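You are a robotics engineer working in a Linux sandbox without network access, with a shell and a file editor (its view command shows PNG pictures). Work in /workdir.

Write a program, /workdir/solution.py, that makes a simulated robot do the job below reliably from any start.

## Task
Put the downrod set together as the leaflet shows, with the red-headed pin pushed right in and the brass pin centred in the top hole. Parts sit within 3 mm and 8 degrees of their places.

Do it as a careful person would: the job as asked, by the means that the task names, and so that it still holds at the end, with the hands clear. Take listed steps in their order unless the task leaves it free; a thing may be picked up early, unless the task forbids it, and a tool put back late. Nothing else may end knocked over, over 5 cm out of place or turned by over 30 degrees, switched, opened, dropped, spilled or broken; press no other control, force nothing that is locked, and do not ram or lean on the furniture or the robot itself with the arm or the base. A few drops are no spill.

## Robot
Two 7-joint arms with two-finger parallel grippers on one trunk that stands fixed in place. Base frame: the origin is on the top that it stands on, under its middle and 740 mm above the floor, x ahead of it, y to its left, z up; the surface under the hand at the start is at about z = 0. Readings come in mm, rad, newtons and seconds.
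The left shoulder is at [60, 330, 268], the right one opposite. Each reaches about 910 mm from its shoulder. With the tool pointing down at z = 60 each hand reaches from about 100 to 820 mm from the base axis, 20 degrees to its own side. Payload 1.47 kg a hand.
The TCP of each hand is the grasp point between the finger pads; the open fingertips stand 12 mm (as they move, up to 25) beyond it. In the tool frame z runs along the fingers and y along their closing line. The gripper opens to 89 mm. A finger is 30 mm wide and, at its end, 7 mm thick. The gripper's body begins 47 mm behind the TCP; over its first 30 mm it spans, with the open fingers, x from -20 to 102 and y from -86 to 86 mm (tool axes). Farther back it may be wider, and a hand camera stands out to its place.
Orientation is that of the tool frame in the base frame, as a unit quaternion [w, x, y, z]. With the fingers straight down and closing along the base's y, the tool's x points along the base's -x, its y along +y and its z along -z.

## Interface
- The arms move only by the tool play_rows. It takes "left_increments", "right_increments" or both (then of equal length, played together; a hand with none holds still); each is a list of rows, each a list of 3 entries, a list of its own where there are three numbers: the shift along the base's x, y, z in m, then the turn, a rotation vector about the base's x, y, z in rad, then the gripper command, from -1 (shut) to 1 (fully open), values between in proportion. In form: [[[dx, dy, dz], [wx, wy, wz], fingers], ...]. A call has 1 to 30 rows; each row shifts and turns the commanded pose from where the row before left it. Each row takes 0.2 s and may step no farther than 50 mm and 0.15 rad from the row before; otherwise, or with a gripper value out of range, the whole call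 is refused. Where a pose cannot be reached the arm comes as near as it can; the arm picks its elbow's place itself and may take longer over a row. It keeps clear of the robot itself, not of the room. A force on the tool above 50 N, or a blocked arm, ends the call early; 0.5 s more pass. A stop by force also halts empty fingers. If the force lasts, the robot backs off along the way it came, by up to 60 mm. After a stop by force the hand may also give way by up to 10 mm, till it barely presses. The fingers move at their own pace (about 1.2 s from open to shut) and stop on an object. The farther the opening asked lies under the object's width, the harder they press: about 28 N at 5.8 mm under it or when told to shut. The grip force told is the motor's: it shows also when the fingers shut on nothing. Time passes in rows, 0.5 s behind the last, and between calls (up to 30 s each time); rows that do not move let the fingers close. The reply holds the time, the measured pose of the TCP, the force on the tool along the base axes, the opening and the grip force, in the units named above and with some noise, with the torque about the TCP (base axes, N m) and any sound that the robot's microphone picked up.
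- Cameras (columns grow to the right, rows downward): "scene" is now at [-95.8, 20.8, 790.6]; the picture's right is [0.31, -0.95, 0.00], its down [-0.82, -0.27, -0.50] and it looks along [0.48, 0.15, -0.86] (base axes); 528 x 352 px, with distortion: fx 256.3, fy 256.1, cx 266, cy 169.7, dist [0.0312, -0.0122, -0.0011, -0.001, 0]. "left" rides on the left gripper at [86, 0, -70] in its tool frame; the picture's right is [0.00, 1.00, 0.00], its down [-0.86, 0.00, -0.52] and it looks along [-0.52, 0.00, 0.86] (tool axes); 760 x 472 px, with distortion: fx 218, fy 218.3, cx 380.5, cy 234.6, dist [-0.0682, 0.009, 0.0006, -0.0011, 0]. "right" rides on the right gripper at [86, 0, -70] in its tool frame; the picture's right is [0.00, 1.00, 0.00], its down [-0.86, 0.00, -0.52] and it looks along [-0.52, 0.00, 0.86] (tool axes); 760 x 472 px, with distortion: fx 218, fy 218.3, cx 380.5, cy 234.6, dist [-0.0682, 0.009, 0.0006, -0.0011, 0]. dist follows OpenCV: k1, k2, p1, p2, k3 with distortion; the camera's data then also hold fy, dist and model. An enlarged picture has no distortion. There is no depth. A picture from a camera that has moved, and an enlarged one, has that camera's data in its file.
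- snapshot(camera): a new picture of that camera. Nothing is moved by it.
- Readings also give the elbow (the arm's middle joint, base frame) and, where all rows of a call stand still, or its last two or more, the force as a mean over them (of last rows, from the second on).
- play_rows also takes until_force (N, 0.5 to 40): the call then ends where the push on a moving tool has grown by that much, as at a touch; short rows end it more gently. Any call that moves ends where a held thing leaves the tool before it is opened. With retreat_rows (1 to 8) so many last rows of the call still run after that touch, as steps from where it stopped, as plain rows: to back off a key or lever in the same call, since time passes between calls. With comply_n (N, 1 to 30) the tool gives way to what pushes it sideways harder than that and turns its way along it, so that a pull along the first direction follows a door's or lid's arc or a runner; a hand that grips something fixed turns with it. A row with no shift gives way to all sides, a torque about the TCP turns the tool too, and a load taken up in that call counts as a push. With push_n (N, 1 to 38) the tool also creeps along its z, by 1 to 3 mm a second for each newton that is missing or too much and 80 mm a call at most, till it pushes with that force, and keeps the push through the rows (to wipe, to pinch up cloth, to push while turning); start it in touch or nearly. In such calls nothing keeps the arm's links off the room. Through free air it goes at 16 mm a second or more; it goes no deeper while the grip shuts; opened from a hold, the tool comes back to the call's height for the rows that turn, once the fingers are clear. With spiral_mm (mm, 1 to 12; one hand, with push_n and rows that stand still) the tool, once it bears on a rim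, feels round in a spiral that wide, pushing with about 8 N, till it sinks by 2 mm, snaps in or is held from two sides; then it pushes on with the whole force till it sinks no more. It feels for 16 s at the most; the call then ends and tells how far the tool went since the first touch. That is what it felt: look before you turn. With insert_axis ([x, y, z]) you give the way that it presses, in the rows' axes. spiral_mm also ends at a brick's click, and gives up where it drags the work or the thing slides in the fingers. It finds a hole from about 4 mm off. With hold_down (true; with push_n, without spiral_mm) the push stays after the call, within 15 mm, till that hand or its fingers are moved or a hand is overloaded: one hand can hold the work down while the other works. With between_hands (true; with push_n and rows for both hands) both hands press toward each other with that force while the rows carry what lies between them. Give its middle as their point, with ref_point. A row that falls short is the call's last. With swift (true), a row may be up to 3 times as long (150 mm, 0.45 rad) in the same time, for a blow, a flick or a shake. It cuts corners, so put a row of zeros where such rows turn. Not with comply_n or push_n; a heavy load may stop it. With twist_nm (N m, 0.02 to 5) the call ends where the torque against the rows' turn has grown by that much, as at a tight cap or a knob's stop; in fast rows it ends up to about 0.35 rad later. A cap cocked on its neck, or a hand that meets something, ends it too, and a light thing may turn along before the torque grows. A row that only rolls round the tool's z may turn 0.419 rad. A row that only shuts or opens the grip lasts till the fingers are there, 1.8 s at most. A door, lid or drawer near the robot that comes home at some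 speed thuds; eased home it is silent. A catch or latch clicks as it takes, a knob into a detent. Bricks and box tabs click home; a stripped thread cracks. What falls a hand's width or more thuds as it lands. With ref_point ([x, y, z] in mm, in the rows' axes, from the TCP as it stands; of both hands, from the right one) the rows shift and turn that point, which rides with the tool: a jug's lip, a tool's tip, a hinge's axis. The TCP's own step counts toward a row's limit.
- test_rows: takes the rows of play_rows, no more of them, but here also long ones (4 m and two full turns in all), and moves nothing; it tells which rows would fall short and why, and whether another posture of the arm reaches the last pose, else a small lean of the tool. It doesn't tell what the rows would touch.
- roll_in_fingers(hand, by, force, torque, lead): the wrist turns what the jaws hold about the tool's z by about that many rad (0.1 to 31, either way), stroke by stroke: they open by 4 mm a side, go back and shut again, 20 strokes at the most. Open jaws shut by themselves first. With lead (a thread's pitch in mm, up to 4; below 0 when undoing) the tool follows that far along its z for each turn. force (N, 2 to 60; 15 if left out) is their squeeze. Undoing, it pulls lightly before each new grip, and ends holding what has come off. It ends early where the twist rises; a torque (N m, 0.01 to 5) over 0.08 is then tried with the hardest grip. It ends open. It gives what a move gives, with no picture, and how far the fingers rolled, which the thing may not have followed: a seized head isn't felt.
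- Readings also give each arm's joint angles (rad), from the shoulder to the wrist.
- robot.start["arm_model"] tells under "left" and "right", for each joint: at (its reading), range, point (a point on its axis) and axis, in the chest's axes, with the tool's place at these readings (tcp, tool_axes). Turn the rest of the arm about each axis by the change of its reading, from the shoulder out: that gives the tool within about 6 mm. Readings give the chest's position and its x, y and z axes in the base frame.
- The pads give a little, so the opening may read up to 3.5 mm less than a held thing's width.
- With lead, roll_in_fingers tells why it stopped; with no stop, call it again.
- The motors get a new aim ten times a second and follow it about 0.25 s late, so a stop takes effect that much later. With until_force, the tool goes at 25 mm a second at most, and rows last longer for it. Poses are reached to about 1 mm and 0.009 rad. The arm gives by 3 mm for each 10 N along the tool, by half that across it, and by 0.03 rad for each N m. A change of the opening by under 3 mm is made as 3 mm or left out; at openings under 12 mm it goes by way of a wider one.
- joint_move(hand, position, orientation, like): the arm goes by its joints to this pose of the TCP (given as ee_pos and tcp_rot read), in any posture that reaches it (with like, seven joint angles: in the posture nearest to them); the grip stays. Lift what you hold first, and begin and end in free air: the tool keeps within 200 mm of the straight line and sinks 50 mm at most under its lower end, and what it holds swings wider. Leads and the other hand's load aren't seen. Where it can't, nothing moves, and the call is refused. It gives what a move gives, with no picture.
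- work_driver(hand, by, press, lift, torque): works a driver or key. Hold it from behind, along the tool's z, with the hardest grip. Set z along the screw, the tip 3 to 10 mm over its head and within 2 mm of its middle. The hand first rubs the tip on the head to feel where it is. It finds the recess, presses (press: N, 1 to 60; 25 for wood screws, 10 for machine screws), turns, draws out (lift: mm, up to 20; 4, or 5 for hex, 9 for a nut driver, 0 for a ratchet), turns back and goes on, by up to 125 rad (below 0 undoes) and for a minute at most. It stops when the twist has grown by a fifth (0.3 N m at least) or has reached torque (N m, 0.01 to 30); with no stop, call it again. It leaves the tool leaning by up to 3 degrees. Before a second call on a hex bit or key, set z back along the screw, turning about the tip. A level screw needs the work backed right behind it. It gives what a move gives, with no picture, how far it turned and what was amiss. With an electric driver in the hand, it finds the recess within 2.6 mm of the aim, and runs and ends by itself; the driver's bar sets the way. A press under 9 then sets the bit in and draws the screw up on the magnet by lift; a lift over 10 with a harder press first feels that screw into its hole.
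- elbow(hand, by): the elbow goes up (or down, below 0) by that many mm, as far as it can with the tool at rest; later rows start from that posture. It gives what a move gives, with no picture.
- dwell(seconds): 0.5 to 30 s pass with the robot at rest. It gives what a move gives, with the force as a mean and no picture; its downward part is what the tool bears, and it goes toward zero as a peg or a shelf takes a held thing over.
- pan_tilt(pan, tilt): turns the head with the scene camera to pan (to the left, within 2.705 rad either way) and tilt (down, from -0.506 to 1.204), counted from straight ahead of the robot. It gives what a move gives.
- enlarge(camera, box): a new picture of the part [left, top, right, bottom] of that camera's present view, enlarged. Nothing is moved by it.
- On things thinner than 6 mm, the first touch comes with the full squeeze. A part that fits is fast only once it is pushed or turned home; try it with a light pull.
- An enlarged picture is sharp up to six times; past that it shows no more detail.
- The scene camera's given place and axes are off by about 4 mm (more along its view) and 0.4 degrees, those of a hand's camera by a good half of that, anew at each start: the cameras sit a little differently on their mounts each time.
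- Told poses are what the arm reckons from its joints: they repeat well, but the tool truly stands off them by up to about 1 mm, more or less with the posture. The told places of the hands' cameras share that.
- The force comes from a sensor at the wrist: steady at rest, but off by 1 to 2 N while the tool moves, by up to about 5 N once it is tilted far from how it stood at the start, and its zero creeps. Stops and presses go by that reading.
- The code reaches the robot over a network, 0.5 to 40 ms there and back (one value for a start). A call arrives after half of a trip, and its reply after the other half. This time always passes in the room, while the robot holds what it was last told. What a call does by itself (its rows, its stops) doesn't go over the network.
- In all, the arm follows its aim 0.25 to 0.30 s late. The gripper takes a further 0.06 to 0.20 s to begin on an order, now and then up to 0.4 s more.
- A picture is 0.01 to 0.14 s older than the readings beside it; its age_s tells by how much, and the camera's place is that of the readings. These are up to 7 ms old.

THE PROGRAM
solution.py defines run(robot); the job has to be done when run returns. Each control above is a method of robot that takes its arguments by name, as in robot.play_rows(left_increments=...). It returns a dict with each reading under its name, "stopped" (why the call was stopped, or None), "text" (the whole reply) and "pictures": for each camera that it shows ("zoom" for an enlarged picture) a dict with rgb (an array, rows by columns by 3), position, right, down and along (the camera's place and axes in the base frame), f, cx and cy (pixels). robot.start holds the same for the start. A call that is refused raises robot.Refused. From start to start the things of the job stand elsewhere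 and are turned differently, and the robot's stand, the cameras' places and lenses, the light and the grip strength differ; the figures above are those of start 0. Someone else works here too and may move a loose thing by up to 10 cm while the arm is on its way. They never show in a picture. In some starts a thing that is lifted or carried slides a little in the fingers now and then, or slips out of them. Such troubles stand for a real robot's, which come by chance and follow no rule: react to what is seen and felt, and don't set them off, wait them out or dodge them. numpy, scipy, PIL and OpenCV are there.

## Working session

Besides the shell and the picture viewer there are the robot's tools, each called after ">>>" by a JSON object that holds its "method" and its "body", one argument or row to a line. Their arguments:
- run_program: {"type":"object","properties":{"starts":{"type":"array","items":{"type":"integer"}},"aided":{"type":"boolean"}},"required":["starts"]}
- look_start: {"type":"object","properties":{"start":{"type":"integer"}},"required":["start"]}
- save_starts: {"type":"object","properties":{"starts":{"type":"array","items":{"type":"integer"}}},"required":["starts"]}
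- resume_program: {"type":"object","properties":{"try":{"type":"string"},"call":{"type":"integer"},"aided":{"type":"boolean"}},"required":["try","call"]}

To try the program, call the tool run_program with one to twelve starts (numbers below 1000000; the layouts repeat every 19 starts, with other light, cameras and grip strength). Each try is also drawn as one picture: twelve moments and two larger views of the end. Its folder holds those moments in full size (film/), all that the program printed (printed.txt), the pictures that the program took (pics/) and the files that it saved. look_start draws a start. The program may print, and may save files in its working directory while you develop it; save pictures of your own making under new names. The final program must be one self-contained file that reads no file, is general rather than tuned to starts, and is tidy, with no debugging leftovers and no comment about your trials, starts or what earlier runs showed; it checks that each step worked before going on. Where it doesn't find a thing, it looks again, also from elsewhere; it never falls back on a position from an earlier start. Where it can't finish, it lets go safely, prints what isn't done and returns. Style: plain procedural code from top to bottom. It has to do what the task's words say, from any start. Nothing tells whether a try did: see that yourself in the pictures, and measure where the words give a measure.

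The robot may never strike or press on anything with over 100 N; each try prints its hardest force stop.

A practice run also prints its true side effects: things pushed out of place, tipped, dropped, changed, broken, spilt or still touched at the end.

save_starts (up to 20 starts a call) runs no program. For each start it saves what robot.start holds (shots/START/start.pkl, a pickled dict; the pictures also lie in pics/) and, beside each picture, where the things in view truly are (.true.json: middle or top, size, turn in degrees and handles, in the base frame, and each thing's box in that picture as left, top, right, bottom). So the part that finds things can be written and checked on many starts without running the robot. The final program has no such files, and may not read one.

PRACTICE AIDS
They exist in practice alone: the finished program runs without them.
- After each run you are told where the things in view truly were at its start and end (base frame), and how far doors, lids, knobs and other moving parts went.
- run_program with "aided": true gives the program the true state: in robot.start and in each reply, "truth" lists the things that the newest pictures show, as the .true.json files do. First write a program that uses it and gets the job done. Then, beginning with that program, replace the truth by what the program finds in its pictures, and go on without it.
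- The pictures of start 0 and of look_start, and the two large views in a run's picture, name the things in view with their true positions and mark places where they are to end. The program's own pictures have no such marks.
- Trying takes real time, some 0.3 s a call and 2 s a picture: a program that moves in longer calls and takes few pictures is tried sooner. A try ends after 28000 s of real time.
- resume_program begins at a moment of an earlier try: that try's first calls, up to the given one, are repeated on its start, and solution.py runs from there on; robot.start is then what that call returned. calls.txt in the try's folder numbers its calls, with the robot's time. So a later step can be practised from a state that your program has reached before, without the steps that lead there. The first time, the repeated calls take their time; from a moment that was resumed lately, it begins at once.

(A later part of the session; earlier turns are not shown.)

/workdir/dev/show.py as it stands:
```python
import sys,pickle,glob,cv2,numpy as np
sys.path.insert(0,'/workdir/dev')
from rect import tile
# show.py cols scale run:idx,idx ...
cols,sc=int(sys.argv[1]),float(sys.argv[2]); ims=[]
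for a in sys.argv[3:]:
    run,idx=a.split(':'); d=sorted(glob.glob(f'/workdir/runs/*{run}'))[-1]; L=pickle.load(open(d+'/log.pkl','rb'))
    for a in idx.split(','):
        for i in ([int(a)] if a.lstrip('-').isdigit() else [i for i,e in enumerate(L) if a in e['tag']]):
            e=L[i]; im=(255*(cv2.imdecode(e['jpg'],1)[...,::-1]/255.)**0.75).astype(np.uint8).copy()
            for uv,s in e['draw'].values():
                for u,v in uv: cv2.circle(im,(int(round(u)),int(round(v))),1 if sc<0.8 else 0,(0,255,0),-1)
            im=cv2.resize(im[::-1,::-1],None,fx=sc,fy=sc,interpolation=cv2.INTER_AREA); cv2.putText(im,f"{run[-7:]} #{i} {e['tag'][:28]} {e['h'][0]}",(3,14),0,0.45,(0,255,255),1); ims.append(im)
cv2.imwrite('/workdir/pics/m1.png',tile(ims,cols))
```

>>> {"method": "run_program", "body": {
  "starts": [1,8,9,11,12,13,14,15,16,17,18]
}}

```text
start 1: the program ran to its end; ended at 770 s after 489 calls; force stops 0; side effects: none; picture: runs/023_start1/film.png
truly, at the start (base frame, mm): motor coupling middle [355.0, 108.0, 18.0], turned -136.0 degrees; short downrod middle [320.0, 505.0, 73.0], turned -60.0 degrees; red-headed pin middle [175.0, 247.0, 5.0], turned -153.0 degrees; coupling cover middle [381.0, 234.0, 23.0], turned 45.0 degrees; trim ring middle [244.0, 554.0, 6.0], turned 120.0 degrees; ceiling cup middle [204.0, 15.0, 23.0], turned 81.0 degrees; hanger ball middle [280.0, 339.0, 15.0], turned -45.0 degrees; brass pin middle [301.0, 245.0, 3.0], turned 98.0 degrees; downrod leaflet middle [570.0, 238.0, 133.0], turned -91.0 degrees
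truly, at the end (base frame, mm): motor coupling middle [237.0, -181.0, 18.0], turned 102.0 degrees; short downrod middle [237.0, -181.0, 78.0], turned 104.0 degrees; red-headed pin middle [236.0, -176.0, 22.0], turned 102.0 degrees; coupling cover middle [237.0, -181.0, 29.0], turned 15.0 degrees; trim ring middle [237.0, -182.0, 58.0], turned -162.0 degrees; ceiling cup middle [238.0, -181.0, 86.0], turned 97.0 degrees; hanger ball middle [237.0, -182.0, 81.0], turned -105.0 degrees; brass pin middle [237.0, -181.0, 133.0], turned 104.0 degrees; downrod leaflet middle [570.0, 238.0, 133.0], turned -91.0 degrees
red-headed pin: the right hand cannot bring the red-headed pin to its hole
red-headed pin: the red-headed pin would not go through its hole
cover: the cover slipped out of the fingers
trim ring: the trim ring slipped out of the fingers
brass pin: the brass pin slipped out of the fingers
The downrod set is together.

start 8: the program ran to its end; ended at 992 s after 655 calls; force stops 0; side effects: none; picture: runs/023_start8/film.png
truly, at the start (base frame, mm): motor coupling middle [310.0, 264.0, 18.0], turned -53.0 degrees; short downrod middle [320.0, 505.0, 73.0], turned -60.0 degrees; red-headed pin middle [207.0, -13.0, 5.0], turned 39.0 degrees; coupling cover middle [125.0, 441.0, 23.0], turned 2.0 degrees; trim ring middle [149.0, 225.0, 6.0], turned -144.0 degrees; ceiling cup middle [366.0, 85.0, 23.0], turned -73.0 degrees; hanger ball middle [426.0, 275.0, 15.0], turned 72.0 degrees; downrod leaflet middle [592.0, 300.0, 133.0], turned -93.0 degrees
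truly, at the end (base frame, mm): motor coupling middle [215.0, -199.0, 18.0], turned -92.0 degrees; short downrod middle [214.0, -199.0, 78.0], turned -92.0 degrees; red-headed pin middle [215.0, -193.0, 22.0], turned 89.0 degrees; coupling cover middle [214.0, -199.0, 29.0], turned -116.0 degrees; trim ring middle [215.0, -199.0, 58.0], turned -78.0 degrees; ceiling cup middle [215.0, -199.0, 86.0], turned -87.0 degrees; hanger ball middle [215.0, -199.0, 81.0], turned 57.0 degrees; brass pin middle [215.0, -199.0, 133.0], turned -92.0 degrees; downrod leaflet middle [592.0, 300.0, 133.0], turned -93.0 degrees
rod: the rod slipped out of the fingers
red-headed pin: the red-headed pin would not go through its hole
red-headed pin: the red-headed pin would not go through its hole
red-headed pin: the red-headed pin would not go through its hole
red-headed pin: the red-headed pin would not go through its hole
red-headed pin: the red-headed pin would not go through its hole
trim ring: the trim ring slipped out of the fingers
brass pin: the right hand cannot bring the brass pin to its hole
The downrod set is together.

start 9: the program ran to its end; ended at 738 s after 484 calls; force stops 0; side effects: none; picture: runs/023_start9/film.png
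truly, at the start (base frame, mm): motor coupling middle [112.0, -138.0, 18.0], turned 145.0 degrees; short downrod middle [370.0, 255.0, 73.0], turned -60.0 degrees; red-headed pin middle [262.0, -124.0, 16.0], turned -90.0 degrees; coupling cover middle [494.0, 356.0, 23.0], turned 30.0 degrees; trim ring middle [218.0, 241.0, 6.0], turned 129.0 degrees; ceiling cup middle [184.0, 63.0, 23.0], turned 36.0 degrees; hanger ball middle [447.0, 3.0, 15.0], turned -70.0 degrees; brass pin middle [305.0, 57.0, 3.0], turned -42.0 degrees; downrod leaflet middle [617.0, 3.0, 133.0], turned -90.0 degrees
truly, at the end (base frame, mm): short downrod middle [152.0, -107.0, 78.0], turned -91.0 degrees; red-headed pin middle [152.0, -113.0, 22.0], turned -90.0 degrees; coupling cover middle [153.0, -107.0, 29.0], turned -59.0 degrees; trim ring middle [153.0, -107.0, 58.0], turned 0.0 degrees; ceiling cup middle [152.0, -107.0, 86.0], turned 80.0 degrees; hanger ball middle [152.0, -107.0, 81.0], turned 39.0 degrees; brass pin middle [152.0, -107.0, 133.0], turned -91.0 degrees
trim ring: no hand can reach the trim ring
trim ring: no hand can reach the trim ring
trim ring: no hand can reach the trim ring
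trim ring: no hand can reach the trim ring
trim ring: no hand can reach the trim ring
trim ring: no hand can reach the trim ring
trim ring: no hand can reach the trim ring
The downrod set is together.

start 11: the program ran to its end; ended at 423 s after 203 calls; force stops 0; side effects: none; picture: runs/023_start11/film.png
truly, at the start (base frame, mm): motor coupling middle [137.0, -241.0, 18.0], turned 30.0 degrees; short downrod middle [152.0, 88.0, 73.0], turned -15.0 degrees; red-headed pin middle [211.0, -294.0, 5.0], turned -128.0 degrees; coupling cover middle [195.0, -91.0, 23.0], turned -93.0 degrees; trim ring middle [288.0, 4.0, 6.0], turned -46.0 degrees; ceiling cup middle [517.0, -367.0, 23.0], turned 84.0 degrees; hanger ball middle [466.0, -169.0, 15.0], turned -73.0 degrees; brass pin middle [395.0, -121.0, 3.0], turned 17.0 degrees; downrod leaflet middle [526.0, 68.0, 133.0], turned -44.0 degrees
truly, at the end (base frame, mm): motor coupling middle [137.0, -241.0, 18.0], turned 30.0 degrees; short downrod middle [152.0, 88.0, 73.0], turned -15.0 degrees; red-headed pin middle [211.0, -294.0, 5.0], turned -128.0 degrees; coupling cover middle [195.0, -91.0, 23.0], turned -93.0 degrees; trim ring middle [288.0, 4.0, 6.0], turned -46.0 degrees; ceiling cup middle [517.0, -367.0, 23.0], turned 84.0 degrees; hanger ball middle [466.0, -169.0, 15.0], turned -73.0 degrees; brass pin middle [395.0, -121.0, 3.0], turned 17.0 degrees; downrod leaflet middle [526.0, 68.0, 133.0], turned -44.0 degrees
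coupling: cannot find the rod
coupling: cannot find the rod
coupling: cannot find the rod
Not done: coupling, rod, red-headed pin, cover, trim ring, ceiling cup, hanger ball, brass pin

start 12: the program ran to its end; ended at 562 s after 355 calls; force stops 0; side effects: none; picture: runs/023_start12/film.png
truly, at the start (base frame, mm): motor coupling middle [412.0, 195.0, 18.0], turned -180.0 degrees; short downrod middle [370.0, 455.0, 73.0], turned -60.0 degrees; red-headed pin middle [80.0, 72.0, 5.0], turned 62.0 degrees; coupling cover middle [169.0, 128.0, 23.0], turned 176.0 degrees; trim ring middle [247.0, 284.0, 6.0], turned 112.0 degrees; ceiling cup middle [288.0, -125.0, 23.0], turned -161.0 degrees; hanger ball middle [347.0, 285.0, 15.0], turned -172.0 degrees; brass pin middle [367.0, 124.0, 3.0], turned -122.0 degrees; downrod leaflet middle [602.0, 229.0, 133.0], turned -94.0 degrees
truly, at the end (base frame, mm): motor coupling middle [379.0, -11.0, 18.0], turned 89.0 degrees; short downrod middle [379.0, -11.0, 78.0], turned -91.0 degrees; coupling cover middle [379.0, -11.0, 29.0], turned 166.0 degrees; trim ring middle [379.0, -12.0, 58.0], turned 106.0 degrees; ceiling cup middle [379.0, -12.0, 86.0], turned -161.0 degrees; hanger ball middle [379.0, -12.0, 81.0], turned 142.0 degrees; brass pin middle [379.0, -11.0, 133.0], turned -92.0 degrees
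The downrod set is together.

start 13: the program ran to its end; ended at 640 s after 419 calls; force stops 0; side effects: none; picture: runs/023_start13/film.png
truly, at the start (base frame, mm): motor coupling middle [353.0, -120.0, 18.0], turned -72.0 degrees; short downrod middle [370.0, 155.0, 73.0], turned -60.0 degrees; red-headed pin middle [188.0, -163.0, 5.0], turned 27.0 degrees; coupling cover middle [283.0, 61.0, 23.0], turned -179.0 degrees; trim ring middle [138.0, 82.0, 6.0], turned 71.0 degrees; ceiling cup middle [222.0, -397.0, 23.0], turned -82.0 degrees; hanger ball middle [233.0, -89.0, 15.0], turned 157.0 degrees; brass pin middle [429.0, -201.0, 3.0], turned 5.0 degrees; downrod leaflet middle [598.0, -75.0, 133.0], turned -84.0 degrees
truly, at the end (base frame, mm): motor coupling middle [370.0, -57.0, 18.0], turned -105.0 degrees; short downrod middle [370.0, -57.0, 78.0], turned -105.0 degrees; coupling cover middle [370.0, -56.0, 29.0], turned 152.0 degrees; trim ring middle [370.0, -56.0, 58.0], turned 25.0 degrees; ceiling cup middle [369.0, -56.0, 86.0], turned 82.0 degrees; hanger ball middle [370.0, -56.0, 81.0], turned 127.0 degrees; brass pin middle [370.0, -57.0, 133.0], turned 74.0 degrees
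coupling: the coupling slipped out of the fingers
red-headed pin: the left hand cannot bring the red-headed pin to its hole
red-headed pin: the red-headed pin would not go through its hole
The downrod set is together.

start 14: the program ran to its end; ended at 542 s after 369 calls; force stops 0; side effects: none; picture: runs/023_start14/film.png
truly, at the start (base frame, mm): motor coupling middle [362.0, 53.0, 18.0], turned -4.0 degrees; short downrod middle [320.0, 455.0, 73.0], turned -60.0 degrees; red-headed pin middle [212.0, 76.0, 16.0], turned -90.0 degrees; coupling cover middle [207.0, 336.0, 23.0], turned -14.0 degrees; trim ring middle [250.0, 203.0, 6.0], turned -165.0 degrees; ceiling cup middle [118.0, 205.0, 23.0], turned -2.0 degrees; hanger ball middle [105.0, 61.0, 15.0], turned -130.0 degrees; brass pin middle [356.0, 189.0, 3.0], turned 53.0 degrees; downrod leaflet middle [554.0, 242.0, 133.0], turned -82.0 degrees
truly, at the end (base frame, mm): motor coupling middle [289.0, -62.0, 18.0], turned -60.0 degrees; short downrod middle [289.0, -62.0, 78.0], turned -61.0 degrees; coupling cover middle [289.0, -62.0, 29.0], turned -30.0 degrees; trim ring middle [289.0, -62.0, 58.0], turned -143.0 degrees; ceiling cup middle [288.0, -62.0, 86.0], turned 40.0 degrees; hanger ball middle [289.0, -62.0, 81.0], turned -146.0 degrees; brass pin middle [289.0, -63.0, 133.0], turned 119.0 degrees; downrod leaflet middle [554.0, 242.0, 133.0], turned -82.0 degrees
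The downrod set is together.

start 15: the program ran to its end; ended at 634 s after 375 calls; force stops 0; side effects: none; picture: runs/023_start15/film.png
truly, at the start (base frame, mm): motor coupling middle [367.0, 138.0, 18.0], turned -14.0 degrees; short downrod middle [320.0, 405.0, 73.0], turned -60.0 degrees; red-headed pin middle [203.0, -74.0, 5.0], turned -59.0 degrees; coupling cover middle [190.0, 186.0, 23.0], turned -55.0 degrees; trim ring middle [86.0, 153.0, 6.0], turned -11.0 degrees; ceiling cup middle [93.0, -118.0, 23.0], turned 94.0 degrees; hanger ball middle [383.0, -8.0, 15.0], turned 18.0 degrees; brass pin middle [274.0, 128.0, 3.0], turned -62.0 degrees; downrod leaflet middle [579.0, 168.0, 133.0], turned -92.0 degrees
truly, at the end (base frame, mm): motor coupling middle [309.0, -139.0, 18.0], turned -60.0 degrees; short downrod middle [309.0, -139.0, 78.0], turned -61.0 degrees; red-headed pin middle [311.0, -143.0, 22.0], turned -60.0 degrees; coupling cover middle [309.0, -139.0, 29.0], turned -136.0 degrees; trim ring middle [308.0, -139.0, 58.0], turned -54.0 degrees; ceiling cup middle [308.0, -139.0, 86.0], turned 36.0 degrees; hanger ball middle [309.0, -139.0, 81.0], turned 33.0 degrees; brass pin middle [308.0, -139.0, 133.0], turned -61.0 degrees
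The downrod set is together.

start 16: the program ran to its end; ended at 510 s after 325 calls; force stops 0; side effects: none; picture: runs/023_start16/film.png
truly, at the start (base frame, mm): motor coupling middle [382.0, 180.0, 18.0], turned 32.0 degrees; short downrod middle [320.0, 405.0, 73.0], turned -60.0 degrees; red-headed pin middle [208.0, 95.0, 5.0], turned 8.0 degrees; coupling cover middle [170.0, 389.0, 23.0], turned 109.0 degrees; trim ring middle [76.0, 192.0, 6.0], turned 88.0 degrees; ceiling cup middle [332.0, -98.0, 23.0], turned -153.0 degrees; hanger ball middle [142.0, -26.0, 15.0], turned -99.0 degrees; brass pin middle [216.0, 203.0, 3.0], turned 76.0 degrees; downrod leaflet middle [585.0, 65.0, 133.0], turned -94.0 degrees
truly, at the end (base frame, mm): motor coupling middle [330.0, 159.0, 18.0], turned 76.0 degrees; short downrod middle [330.0, 159.0, 78.0], turned -104.0 degrees; red-headed pin middle [331.0, 165.0, 22.0], turned 77.0 degrees; coupling cover middle [330.0, 159.0, 29.0], turned 45.0 degrees; trim ring middle [330.0, 159.0, 58.0], turned 136.0 degrees; ceiling cup middle [330.0, 158.0, 86.0], turned -45.0 degrees; hanger ball middle [330.0, 159.0, 81.0], turned -54.0 degrees; brass pin middle [330.0, 159.0, 133.0], turned -104.0 degrees
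The downrod set is together.

start 17: the program ran to its end; ended at 512 s after 331 calls; force stops 0; side effects: none; picture: runs/023_start17/film.png
truly, at the start (base frame, mm): motor coupling middle [191.0, 104.0, 18.0], turned 108.0 degrees; short downrod middle [370.0, 355.0, 73.0], turned -60.0 degrees; red-headed pin middle [172.0, -18.0, 5.0], turned 27.0 degrees; coupling cover middle [217.0, 219.0, 23.0], turned 30.0 degrees; trim ring middle [345.0, 209.0, 6.0], turned -10.0 degrees; ceiling cup middle [219.0, -118.0, 23.0], turned 66.0 degrees; hanger ball middle [424.0, 114.0, 15.0], turned -2.0 degrees; brass pin middle [333.0, 136.0, 3.0], turned -95.0 degrees; downrod leaflet middle [593.0, 36.0, 133.0], turned -98.0 degrees
truly, at the end (base frame, mm): motor coupling middle [250.0, 88.0, 18.0], turned 61.0 degrees; short downrod middle [250.0, 87.0, 78.0], turned -119.0 degrees; coupling cover middle [250.0, 88.0, 29.0], turned 6.0 degrees; trim ring middle [249.0, 88.0, 58.0], turned -19.0 degrees; ceiling cup middle [250.0, 87.0, 86.0], turned 20.0 degrees; hanger ball middle [249.0, 87.0, 81.0], turned -62.0 degrees; brass pin middle [249.0, 87.0, 133.0], turned -118.0 degrees
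The downrod set is together.

start 18: the program ran to its end; ended at 699 s after 489 calls; force stops 0; side effects: none; picture: runs/023_start18/film.png
truly, at the start (base frame, mm): motor coupling middle [323.0, -20.0, 18.0], turned 124.0 degrees; short downrod middle [370.0, 255.0, 73.0], turned -60.0 degrees; red-headed pin middle [158.0, -212.0, 5.0], turned 130.0 degrees; coupling cover middle [145.0, 72.0, 23.0], turned 5.0 degrees; trim ring middle [416.0, 322.0, 6.0], turned -20.0 degrees; ceiling cup middle [370.0, -281.0, 23.0], turned 81.0 degrees; hanger ball middle [252.0, 73.0, 15.0], turned 74.0 degrees; brass pin middle [332.0, -117.0, 6.0], turned -94.0 degrees; downrod leaflet middle [608.0, 120.0, 133.0], turned -98.0 degrees
truly, at the end (base frame, mm): motor coupling middle [355.0, -27.0, 18.0], turned 106.0 degrees; short downrod middle [355.0, -27.0, 78.0], turned -74.0 degrees; coupling cover middle [355.0, -27.0, 29.0], turned -15.0 degrees; trim ring middle [354.0, -27.0, 58.0], turned -97.0 degrees; ceiling cup middle [354.0, -28.0, 86.0], turned 117.0 degrees; hanger ball middle [354.0, -27.0, 81.0], turned 59.0 degrees; brass pin middle [332.0, -117.0, 6.0], turned -94.0 degrees
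red-headed pin: the left hand cannot bring the red-headed pin to its hole
red-headed pin: the right hand cannot bring the red-headed pin to its hole
red-headed pin: no hand can bring the red-headed pin to its hole
brass pin: there is no room to work with the brass pin
brass pin: there is no room to work with the brass pin
brass pin: there is no room to work with the brass pin
brass pin: there is no room to work with the brass pin
brass pin: no hand can reach the brass pin
brass pin: there is no room to work with the brass pin
brass pin: there is no room to work with the brass pin
brass pin: there is no room to work with the brass pin
brass pin: there is no room to work with the brass pin
Not done: brass pin
```

```bash
cd /workdir && sed -n 1,40p runs/023_start11/log.txt | cut -c1-260; python3 dev/show.py 4 0.45 023_start11:0,1,2,3,4,5,6,7,8,9,10,11
```

```text
   2.2 l move<begin 6 [388.9 -43.  359.9] yaw -137 lean 0 F [0.0, 0.0, 0.0] w 19.6 q [ 0.3  0.1  0.5  1.6 -0.   1.5 -1.5]  
   7.8 l begin<run 23 [205.1 164.1 359.3] yaw 31 lean 0 F [0.1, -0.1, 0.1] w 19.6 q [-0.1 -1.   0.4  2.3  0.4  1.8  0.8]  
  10.1 r move<begin 7 [ 347.5 -396.4  359.9] yaw -131 lean 0 F [-0.1, 0.1, -0.1] w 19.6 q [-0.7 -0.7  0.3  2.2  0.2  1.6  1.8]  
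  12.3 r begin<run 6 [ 273.7 -380.   359.9] yaw -93 lean 0 F [0.0, 0.2, 0.1] w 19.6 q [-0.5 -0.9  0.1  2.3  0.1  1.7  1.3]  
  18.3 l park<begin 12 [245.6 221.9 340.1] yaw 84 lean 0 F [0.1, -0.4, -0.1] w 19.6 q [-0.4 -1.1  0.5  2.4  0.4  1.8  1.4]  
  19.6   elbow [ 0.2 -0.9  0.2  2.4  0.2  1.7  1.8] [-0.32 -0.42 -0.33]
  23.0 r park<begin 12 [ 370.9 -548.7  339.4] yaw -150 lean 0 F [0.0, 0.1, 0.2] w 19.6 q [-0.8 -0.3  0.2  2.1  0.1  1.4  1.9]  
  23.0 == STEP coupling
  27.2 l search<step 16 [350.4  -0.8 379.1] yaw 0 lean 0 F [-0.1, 0.0, 0.1] w 19.6 q [ 0.5 -0.1  0.3  1.7  0.   1.5  0.8]  
  27.2   scan # 0 {'ring': [284.0, 5.0], 'cover': [192.0, -90.0], 'ball': [465.0, -168.0], 'coupling': [134.0, -240.0], 'red': [208.0, -293.0], 'brass': [393.0, -120.0]} (array([ 362.72, -234.75]), 45)
  32.3 l park<search 16 [245.9 222.1 339.6] yaw 84 lean 0 F [0.2, -0.2, 0.0] w 19.6 q [ 0.2 -0.9  0.2  2.4  0.2  1.6  1.8]  
  32.3   unreachable right [319.94 216.78 380.  ] yaw -57 lean 0
  38.3 r search<step 25 [ 350.4 -279.9  379.8] yaw 0 lean 0 F [-0.1, -0.1, 0.0] w 19.6 q [-0.1 -0.6  0.2  2.1  0.1  1.6  0.1]  
  38.3   scan # 1 {'ring': [287.0, 5.0], 'cover': [194.0, -89.0], 'ball': [466.0, -168.0], 'red': [209.0, -293.0], 'brass': [395.0, -121.0], 'cup': [517.0, -367.0]} (array([ 362.72, -234.75]), 45)
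  42.8 r search<step 12 [ 250.4 -120.6  259.8] yaw 0 lean 0 F [0.1, -0.1, 0.4] w 19.6 q [ 0.1 -0.8  0.5  2.5  0.4  1.4  0.4]  
  44.0   elbow [ 0.6 -0.7  0.2  2.5  0.1  1.3  0.7] [ 0.08 -0.32 -0.24]
  44.0   scan # 2 {'ring': [287.0, 4.0], 'cover': [194.0, -90.0], 'coupling': [136.0, -240.0], 'red': [210.0, -294.0], 'brass': [395.0, -121.0]} (array([ 362.72, -234.75]), 45)
  51.0 r park<search 25 [ 371.4 -548.7  339.5] yaw -149 lean 0 F [-0.2, 0.0, 0.0] w 19.6 q [-0.4 -0.3 -0.2  2.1 -0.1  1.4  2. ]  
  55.1 l search<step 16 [250.5 119.8 259.1] yaw 0 lean 0 F [0.4, 0.0, 0.2] w 19.6 q [ 0.7 -0.7  0.1  2.5  0.1  1.3  0.8]  
  55.1   scan # 3 {'ring': [285.0, 4.0], 'cover': [192.0, -91.0], 'brass': [394.0, -121.0]} (array([ 362.72, -234.75]), 45)
  60.1 l park<search 16 [246.6 222.  340. ] yaw 85 lean 0 F [0.0, -0.2, -0.2] w 19.6 q [ 0.2 -0.9  0.2  2.4  0.2  1.6  1.8]  
  66.1 r search<step 25 [ 275.7 -409.2  259.3] yaw -0 lean 0 F [0.0, -0.2, 0.3] w 19.6 q [ 0.2 -1.  -0.4  2.6 -0.3  1.5  0. ]  
  67.2   elbow [-0.1 -0.9 -0.2  2.6 -0.2  1.4 -0.2] [-0.08  0.22 -0.59]
  67.2   scan # 4 {'cover': [194.0, -88.0], 'coupling': [136.0, -239.0], 'red': [210.0, -294.0]} (array([ 362.72, -234.75]), 45)
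  72.7 r search<step 18 [ 429.7 -119.9  259.1] yaw -0 lean 0 F [0.0, -0.1, -0.2] w 19.6 q [ 0.2 -0.2  0.3  2.1  0.1  1.2  0.5]  
  72.7   scan # 5 {'ring': [286.0, 4.0], 'ball': [465.0, -169.0], 'brass': [395.0, -121.0]} (array([ 362.72, -234.75]), 45)
  77.2 r search<step 13 [429.9 120.1 259.1] yaw -57 lean 0 F [0.0, 0.0, 0.2] w 19.6 q [ 0.6  0.4  0.4  1.5 -0.2  1.3  2. ]  
  78.0   scan # 6 {'ring': [286.0, 3.0]} (array([ 362.72, -234.75]), 45)
  84.8 r search<step 26 [ 430.1 -399.9  259.6] yaw 0 lean 0 F [0.1, 0.1, 0.0] w 19.6 q [-0.1 -0.3 -0.1  2.3 -0.   1.2 -0.2]  
  84.8   scan # 7 {'ball': [466.0, -167.0], 'brass': [395.0, -120.0], 'cup': [517.0, -367.0]} (array([ 362.72, -234.75]), 45)
  90.3 r search<step 18 [ 249.9 -120.4  259.5] yaw 86 lean 0 F [-0.1, -0.3, 0.0] w 19.6 q [ 0.5 -0.7  0.2  2.5  0.2  1.3 -0.8]  
  90.3   scan # 8 {'ring': [287.0, 5.0], 'cover': [193.0, -89.0], 'ball': [465.0, -168.0], 'coupling': [135.0, -239.0], 'brass': [393.0, -120.0]} (array([ 362.72, -234.75]), 45)
  99.8 r park<search 36 [ 370.9 -547.7  339.5] yaw -150 lean 0 F [0.1, 0.1, -0.1] w 19.6 q [-0.7 -0.3  0.1  2.1  0.   1.4  2. ]  
 102.6 l search<step 9 [249.9 119.8 260. ] yaw 86 lean 0 F [0.1, -0.4, 0.1] w 19.6 q [ 0.2 -0.8  0.5  2.5  0.3  1.4  2. ]  
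 103.7   elbow [ 0.6 -0.7  0.2  2.5  0.1  1.3  2.2] [0.03 0.26 0.1 ]
 103.7   scan # 9 {'ring': [286.0, 2.0]} (array([ 362.72, -234.75]), 45)
 107.1 l park<search 9 [246.2 222.7 339.8] yaw 85 lean 0 F [0.2, -0.7, 0.0] w 19.6 q [ 0.5 -0.9  0.   2.4  0.   1.6  2. ]  
 116.0 r search<step 36 [ 276.2 -409.4  259.8] yaw 86 lean 0 F [0.1, -0.1, -0.1] w 19.6 q [ 0.2 -1.  -0.4  2.6 -0.3  1.5 -1.5]  
 117.1   elbow [-0.1 -0.9 -0.2  2.6 -0.1  1.4 -1.7] [ 0.27  0.18 -0.34]
 117.1   scan # 10 {'coupling': [136.0, -238.0], 'red': [211.0, -293.0]} (array([ 362.72, -234.75]), 45)
```

View /workdir/pics/m1.png

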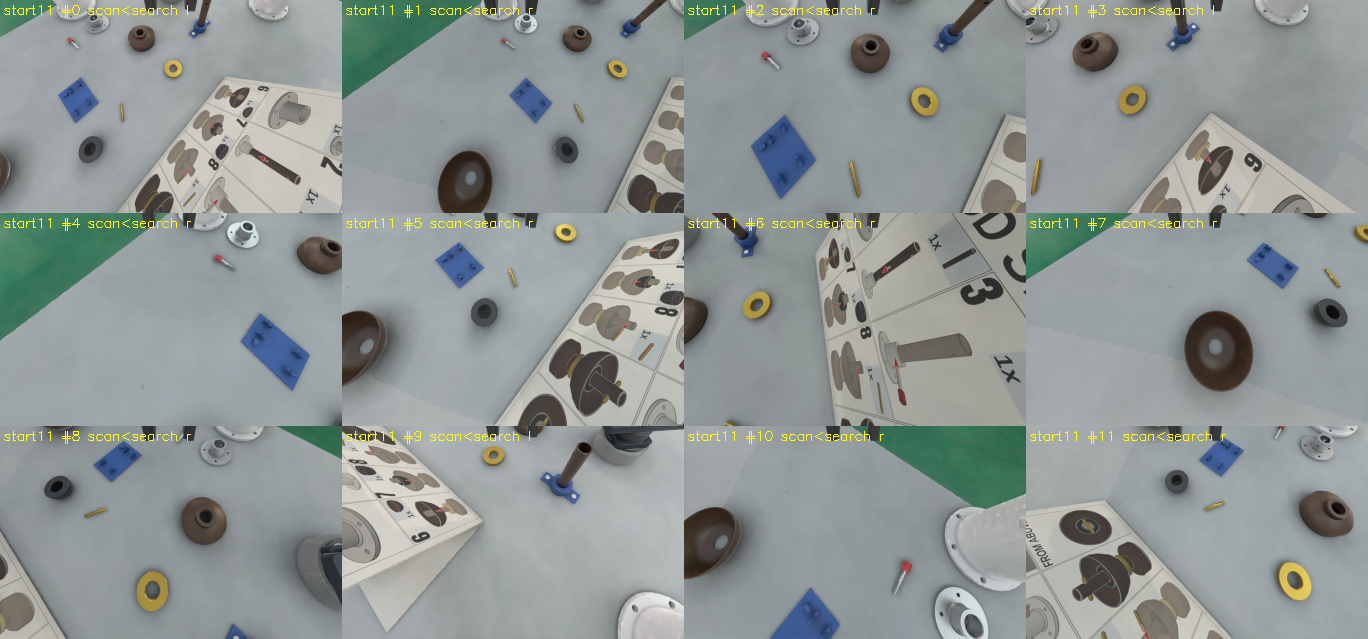

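```bash
cd /workdir && wc -l src/*.py && cat src/a_head.py src/b_parts.py
```

```text
   93 src/a_head.py
  141 src/b_parts.py
  372 src/c_vision.py
  401 src/d_robot.py
  408 src/e_handling.py
  455 src/f_steps.py
 1870 total
"""Puts the downrod set together: coupling, rod, red-headed pin, cover, ring, cup, ball, brass pin.

Lengths are in mm and angles in rad. A pose is a pair (origin, axes) in the base frame. Every part
is a solid of revolution about its z; it is measured by fitting its outline to a hand's picture.
"""
import itertools

import cv2
import numpy as np
from scipy.optimize import least_squares
from scipy.spatial.transform import Rotation

UP = np.array([0.0, 0.0, 1.0])
LEVEL = np.eye(3)


class Setback(Exception):
    """A step did not work out; the text says what was seen or felt."""


# ---------------------------------------------------------------- geometry

def turn(vector):
    return Rotation.from_rotvec(vector).as_matrix()


def turn_between(old, new):
    return Rotation.from_matrix(new @ old.T).as_rotvec()


def unit(v):
    return v / np.maximum(np.linalg.norm(v, axis=-1, keepdims=True), 1e-9)


def wrap(angle):
    return (angle + np.pi) % (2 * np.pi) - np.pi


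def heading(angle):
    return np.stack([np.cos(angle), np.sin(angle), 0.0 * angle], -1)


def bearing(v):
    return np.arctan2(v[1], v[0])


def flat(point):
    return np.array([point[0], point[1], 0.0])


def apart(a, b):
    return np.hypot(a[0] - b[0], a[1] - b[1])


def align(old, new):
    """The smallest turn that takes one direction to the other."""
    axis = np.cross(old, new)
    return turn(unit(axis) * np.arctan2(np.linalg.norm(axis), old @ new))


def axes_along(direction):
    """Axes with z along the direction and y level."""
    z = unit(direction)
    y = unit(np.cross(UP, z))
    return np.column_stack([np.cross(y, z), y, z])


def compose(outer, inner):
    return outer[0] + outer[1] @ inner[0], outer[1] @ inner[1]


def relative(frame, pose):
    return frame[1].T @ (pose[0] - frame[0]), frame[1].T @ pose[1]


def shifted(pose, by):
    return pose[0] + by, pose[1]


def unlike(a, b):
    """How far two poses are from each other, a turn counting as it moves a point 60 mm out."""
    return np.linalg.norm(a[0] - b[0]) + 60 * np.linalg.norm(turn_between(a[1], b[1]))


def circle(radius, z, count):
    return radius * heading(np.arange(count) * 2 * np.pi / count) + z * UP


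def block(*spans, gap):
    """A grid of points that fills the box with these (low, high) spans."""
    lines = [np.linspace(a, b, int(np.ceil(abs(b - a) / gap)) + 1) for a, b in spans]
    return np.stack(np.meshgrid(*lines, indexing="ij"), -1).reshape(-1, len(spans))


# ---------------------------------------------------------------- the things of the job

def solid(profile, holes=()):
    """A solid of revolution from its (radius, z) profile; holes are the rims of its drillings.

    field tells the distance from it on a 0.2 mm grid of its section; skin is points all over it."""
    profile = np.array(profile, float)
    radius, height = profile.max(0)
    section = np.zeros((int(height * 5) + 300, int(radius * 5) + 150), np.uint8)
    cv2.fillPoly(section, [np.round((profile * 5 + [0, 150]) * 16).astype(np.int32)], 1, shift=4)
    outside, inside = [cv2.distanceTransform(image, cv2.DIST_L2, 5) for image in (1 - section, section)]
    rims = np.vstack([np.linspace(a, b, int(np.linalg.norm(b - a) / 12) + 1, endpoint=False)
                      for a, b in zip(profile, np.roll(profile, -1, 0))])
    return dict(profile=profile, radius=radius, height=height, holes=list(holes), field=(outside - inside) / 5,
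                skin=np.vstack([circle(r, z, 8 + 4 * int(r / 12)) for r, z in rims]))


def gap_to(shape, points):
    """How far points in the solid's own frame are from it, true up to 30 mm; below 0 inside it."""
    rows, columns = shape["field"].shape
    r = np.minimum(np.round(np.hypot(points[..., 0], points[..., 1]) * 5).astype(int), columns - 1)
    return shape["field"][np.clip(np.round(points[..., 2] * 5 + 150).astype(int), 0, rows - 1), r]


def skin_of(name, pose):
    return pose[0] + SHAPES[name]["skin"] @ pose[1].T


def middle_of(name, pose):
    return pose[0] + pose[1][:, 2] * SHAPES[name]["height"] / 2


def upright(pose):
    return pose[1][2, 2] > 0.98


def reversed_pose(name, pose):
    """The pose of the part in the same place with its ends swapped."""
    return pose[0] + SHAPES[name]["height"] * pose[1][:, 2], pose[1] @ turn([np.pi, 0, 0])


def cross_hole(wall, z, radius):
    y, dz, _ = circle(radius, 0, 20).T
    return [np.column_stack([side * np.sqrt(wall ** 2 - y ** 2), y, z + dz]) for side in (1, -1)]


SOCKET_FLOOR, SOCKET_RADIUS, SOCKET_HOLE, SOCKET_TOP = 5.0, 16.0, 22.0, 36.0
ROD_RADIUS, ROD_HOLE, ROD_LENGTH = 10.5, 128.0, 145.0
RED_SHAFT = 36.0

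SHAPES = dict(
    coupling=solid([(10.8, 0), (36, 0), (36, 4.5), (18, 4.5), (16, 6.5), (16, 36), (11.8, 36), (10.8, 34.2)],
                   cross_hole(SOCKET_RADIUS, SOCKET_HOLE, 3.25)
                   + [circle(2.7, 4.5, 14) + 27 * heading(np.radians(a)) for a in (45, 135, 225, 315)]),
    rod=solid([(8.6, 0), (9.7, 0), (10.5, 0.8), (10.5, 144.2), (9.7, 145), (8.6, 145)],
              cross_hole(ROD_RADIUS, 17, 3.2) + cross_hole(ROD_RADIUS, ROD_HOLE, 3.2)),
    red=solid([(0, 0), (1.2, 0), (3, 2.8), (3, 36), (6.5, 36), (6.5, 49), (5.7, 50), (0, 50)]),
    cover=solid([(38, 0), (40, 0), (40, 22), (37, 26), (28, 32), (16.7, 35), (16.7, 45.2), (15.9, 46),
                 (10.9, 46), (10.9, 32), (38, 22)]),
    ring=solid([(11.9, 0), (23.4, 0), (24, 0.6), (24, 10.4), (23.4, 11), (11.9, 11), (10.95, 9.9), (10.95, 1)]),
    cup=solid([(11.2, 0), (22, 0), (28, 4), (32, 8), (40, 18), (46.4, 29), (49.3, 39), (50, 46), (48.4, 46),
               (47.5, 39), (44.5, 29), (38.5, 18.5), (31, 9), (27, 5), (22, 2.5), (11.2, 1.6)]),
    ball=solid([(12, 0), (15.5, 0), (19, 5), (21.2, 11), (22.5, 17), (23, 23), (23, 29), (22, 30), (12, 30),
                (11, 29), (11, 1)]),
    brass=solid([(0, 0), (1.2, 0), (3, 2.8), (3, 39.2), (1.2, 42), (0, 42)]),
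)
PINS = ("red", "brass")
TITLES = dict(coupling="coupling", rod="rod", red="red-headed pin", cover="cover", ring="trim ring",
              cup="ceiling cup", ball="hanger ball", brass="brass pin")

# How high each part's lower face lies on the finished set.
SEATS = dict(cover=6.0, ring=52.4, cup=63.4, ball=66.0)

# A pin's hole: its height, the radius of its wall and how far past its middle the pin's tip belongs.
# The pin, in about this hold, starts lead before the wall and aim over the hole, with the hand at one of these rolls.
PIN_HOLES = dict(
    red=dict(height=SOCKET_HOLE, wall=SOCKET_RADIUS, home=RED_SHAFT - SOCKET_RADIUS, lead=20, aim=-1.0,
             hold=(np.array([54, 0, 20.5]), turn([0, -np.pi / 2, 0])), rolls=(0.6, -0.6, 0.8, -0.8)),
    brass=dict(height=SOCKET_FLOOR + ROD_HOLE, wall=ROD_RADIUS, home=SHAPES["brass"]["height"] / 2, lead=45, aim=0.4,
               hold=(np.array([49, 0, 22.5]), turn([0, -np.pi / 2, 0])), rolls=(0.0, 0.3, -0.3)),
)

# For a standing part: its width between the pads and the height of the fingertips on it.
GRIPS = dict(coupling=(32, 16), rod=(21, 112), cover=(33.3, 36), ring=(48, 1.5), cup=(5.5, 36), ball=(45.6, 18))
CUP_WALL = 46.5

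# For a part that has fallen over: its width where it is widest, and how far along its z that is.
WAISTS = dict(coupling=(72, 2.5), rod=(21, 110), cover=(80, 11), ring=(48, 5.5), ball=(45.6, 24))

# The pin rest, a plate with four posts: x, y, half length, half width and height of each.
REST_BLOCKS = [(0, 0, 44.5, 31, 3.5), (-27.5, 21.5, 7.5, 2, 17), (-27.5, -3.5, 7.5, 2, 17),
               (28.5, 15.5, 7.5, 2, 17), (28.5, -15.5, 7.5, 2, 17)]


def wire_frame(blocks):
    """A thing known by the edges of its upright blocks, all but the first standing on the first."""
    lines, floor = [], blocks[0][4]
    for x, y, length, width, height in blocks:
        corners = [np.array([x + i * length, y + j * width, floor]) for i, j in ((1, 1), (1, -1), (-1, -1), (-1, 1))]
        lines += zip(corners, np.roll(corners, 1, 0))
        lines += [(corner, flat(corner) + height * UP) for corner in corners if height > floor]
    points = [np.linspace(a, b, int(np.linalg.norm(b - a) / 2) + 2)[1:-1] for a, b in lines]
    tangents = [np.tile(unit(b - a), (len(line), 1)) for (a, b), line in zip(lines, points)]
    return dict(wires=(np.vstack(points), np.vstack(tangents)))


SHAPES["rest"] = wire_frame(REST_BLOCKS)

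# What tells a standing part from above: level circles (radius, z) that are rims, and those of its colour.
SIGNS = dict(
    coupling=dict(rims=[(36, 4), (16, 36), (11, 36)], colour="pale", faces=[(22, 4), (32, 4)]),
    rod=dict(rims=[(10.5, 145)], colour="dark", faces=[(7, 50), (7, 80), (7, 110), (7, 140)]),
    cover=dict(rims=[(40, 2), (40, 22), (16.7, 46), (11, 46)], colour="dark", faces=[(24, 33), (34, 24)]),
    ring=dict(rims=[(24, 11), (11, 11)], colour="gold", faces=[(17.5, 11)]),
    cup=dict(rims=[(50, 46), (11.2, 1)], colour="dark", faces=[(44, 46), (30, 30)]),
    ball=dict(rims=[(23, 30), (11, 30)], colour="dark", faces=[(17, 30)]),
)

USUAL_SCORE = dict(coupling=0.58, rod=0.75, red=0.58, cover=0.7, ring=0.8, cup=0.76, ball=0.82, brass=0.74)

# The leaflet is a sloping board; this is how dark its print is, coarsely.
LEAFLET_WIDTH, LEAFLET_FACE, LEAFLET_DEPTH, LEAFLET_SLOPE = 420.0, 300.0, 193.0, np.radians(62)
LEAFLET_PRINT = (
    ".+++++++++.+++..............",
    ".....++....++....+..+++...+.",
    "....+++....+....++..+#+..++.",
    "........#....+.....+....#+..",
    "..+#....#....#.....#...+##..",
    ".+##++..#....#....###...#+..",
    ".+++++..#....#+...###..+##+.",
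    "........++..++++..+++.+####.",
    "++..##+..+##+.+++..+..+++++.",
    "...+.....+++..+..+###+......",
    ".+###..+##..+##+.#####+####.",
    "..##+.+###+.####.+###+#####+",
    "..+#...+##...##+.+###++####.",
    "..##+..###..+##+.####+.+##..",
    "..+++..+++..+++++.+++....+++",
)
```

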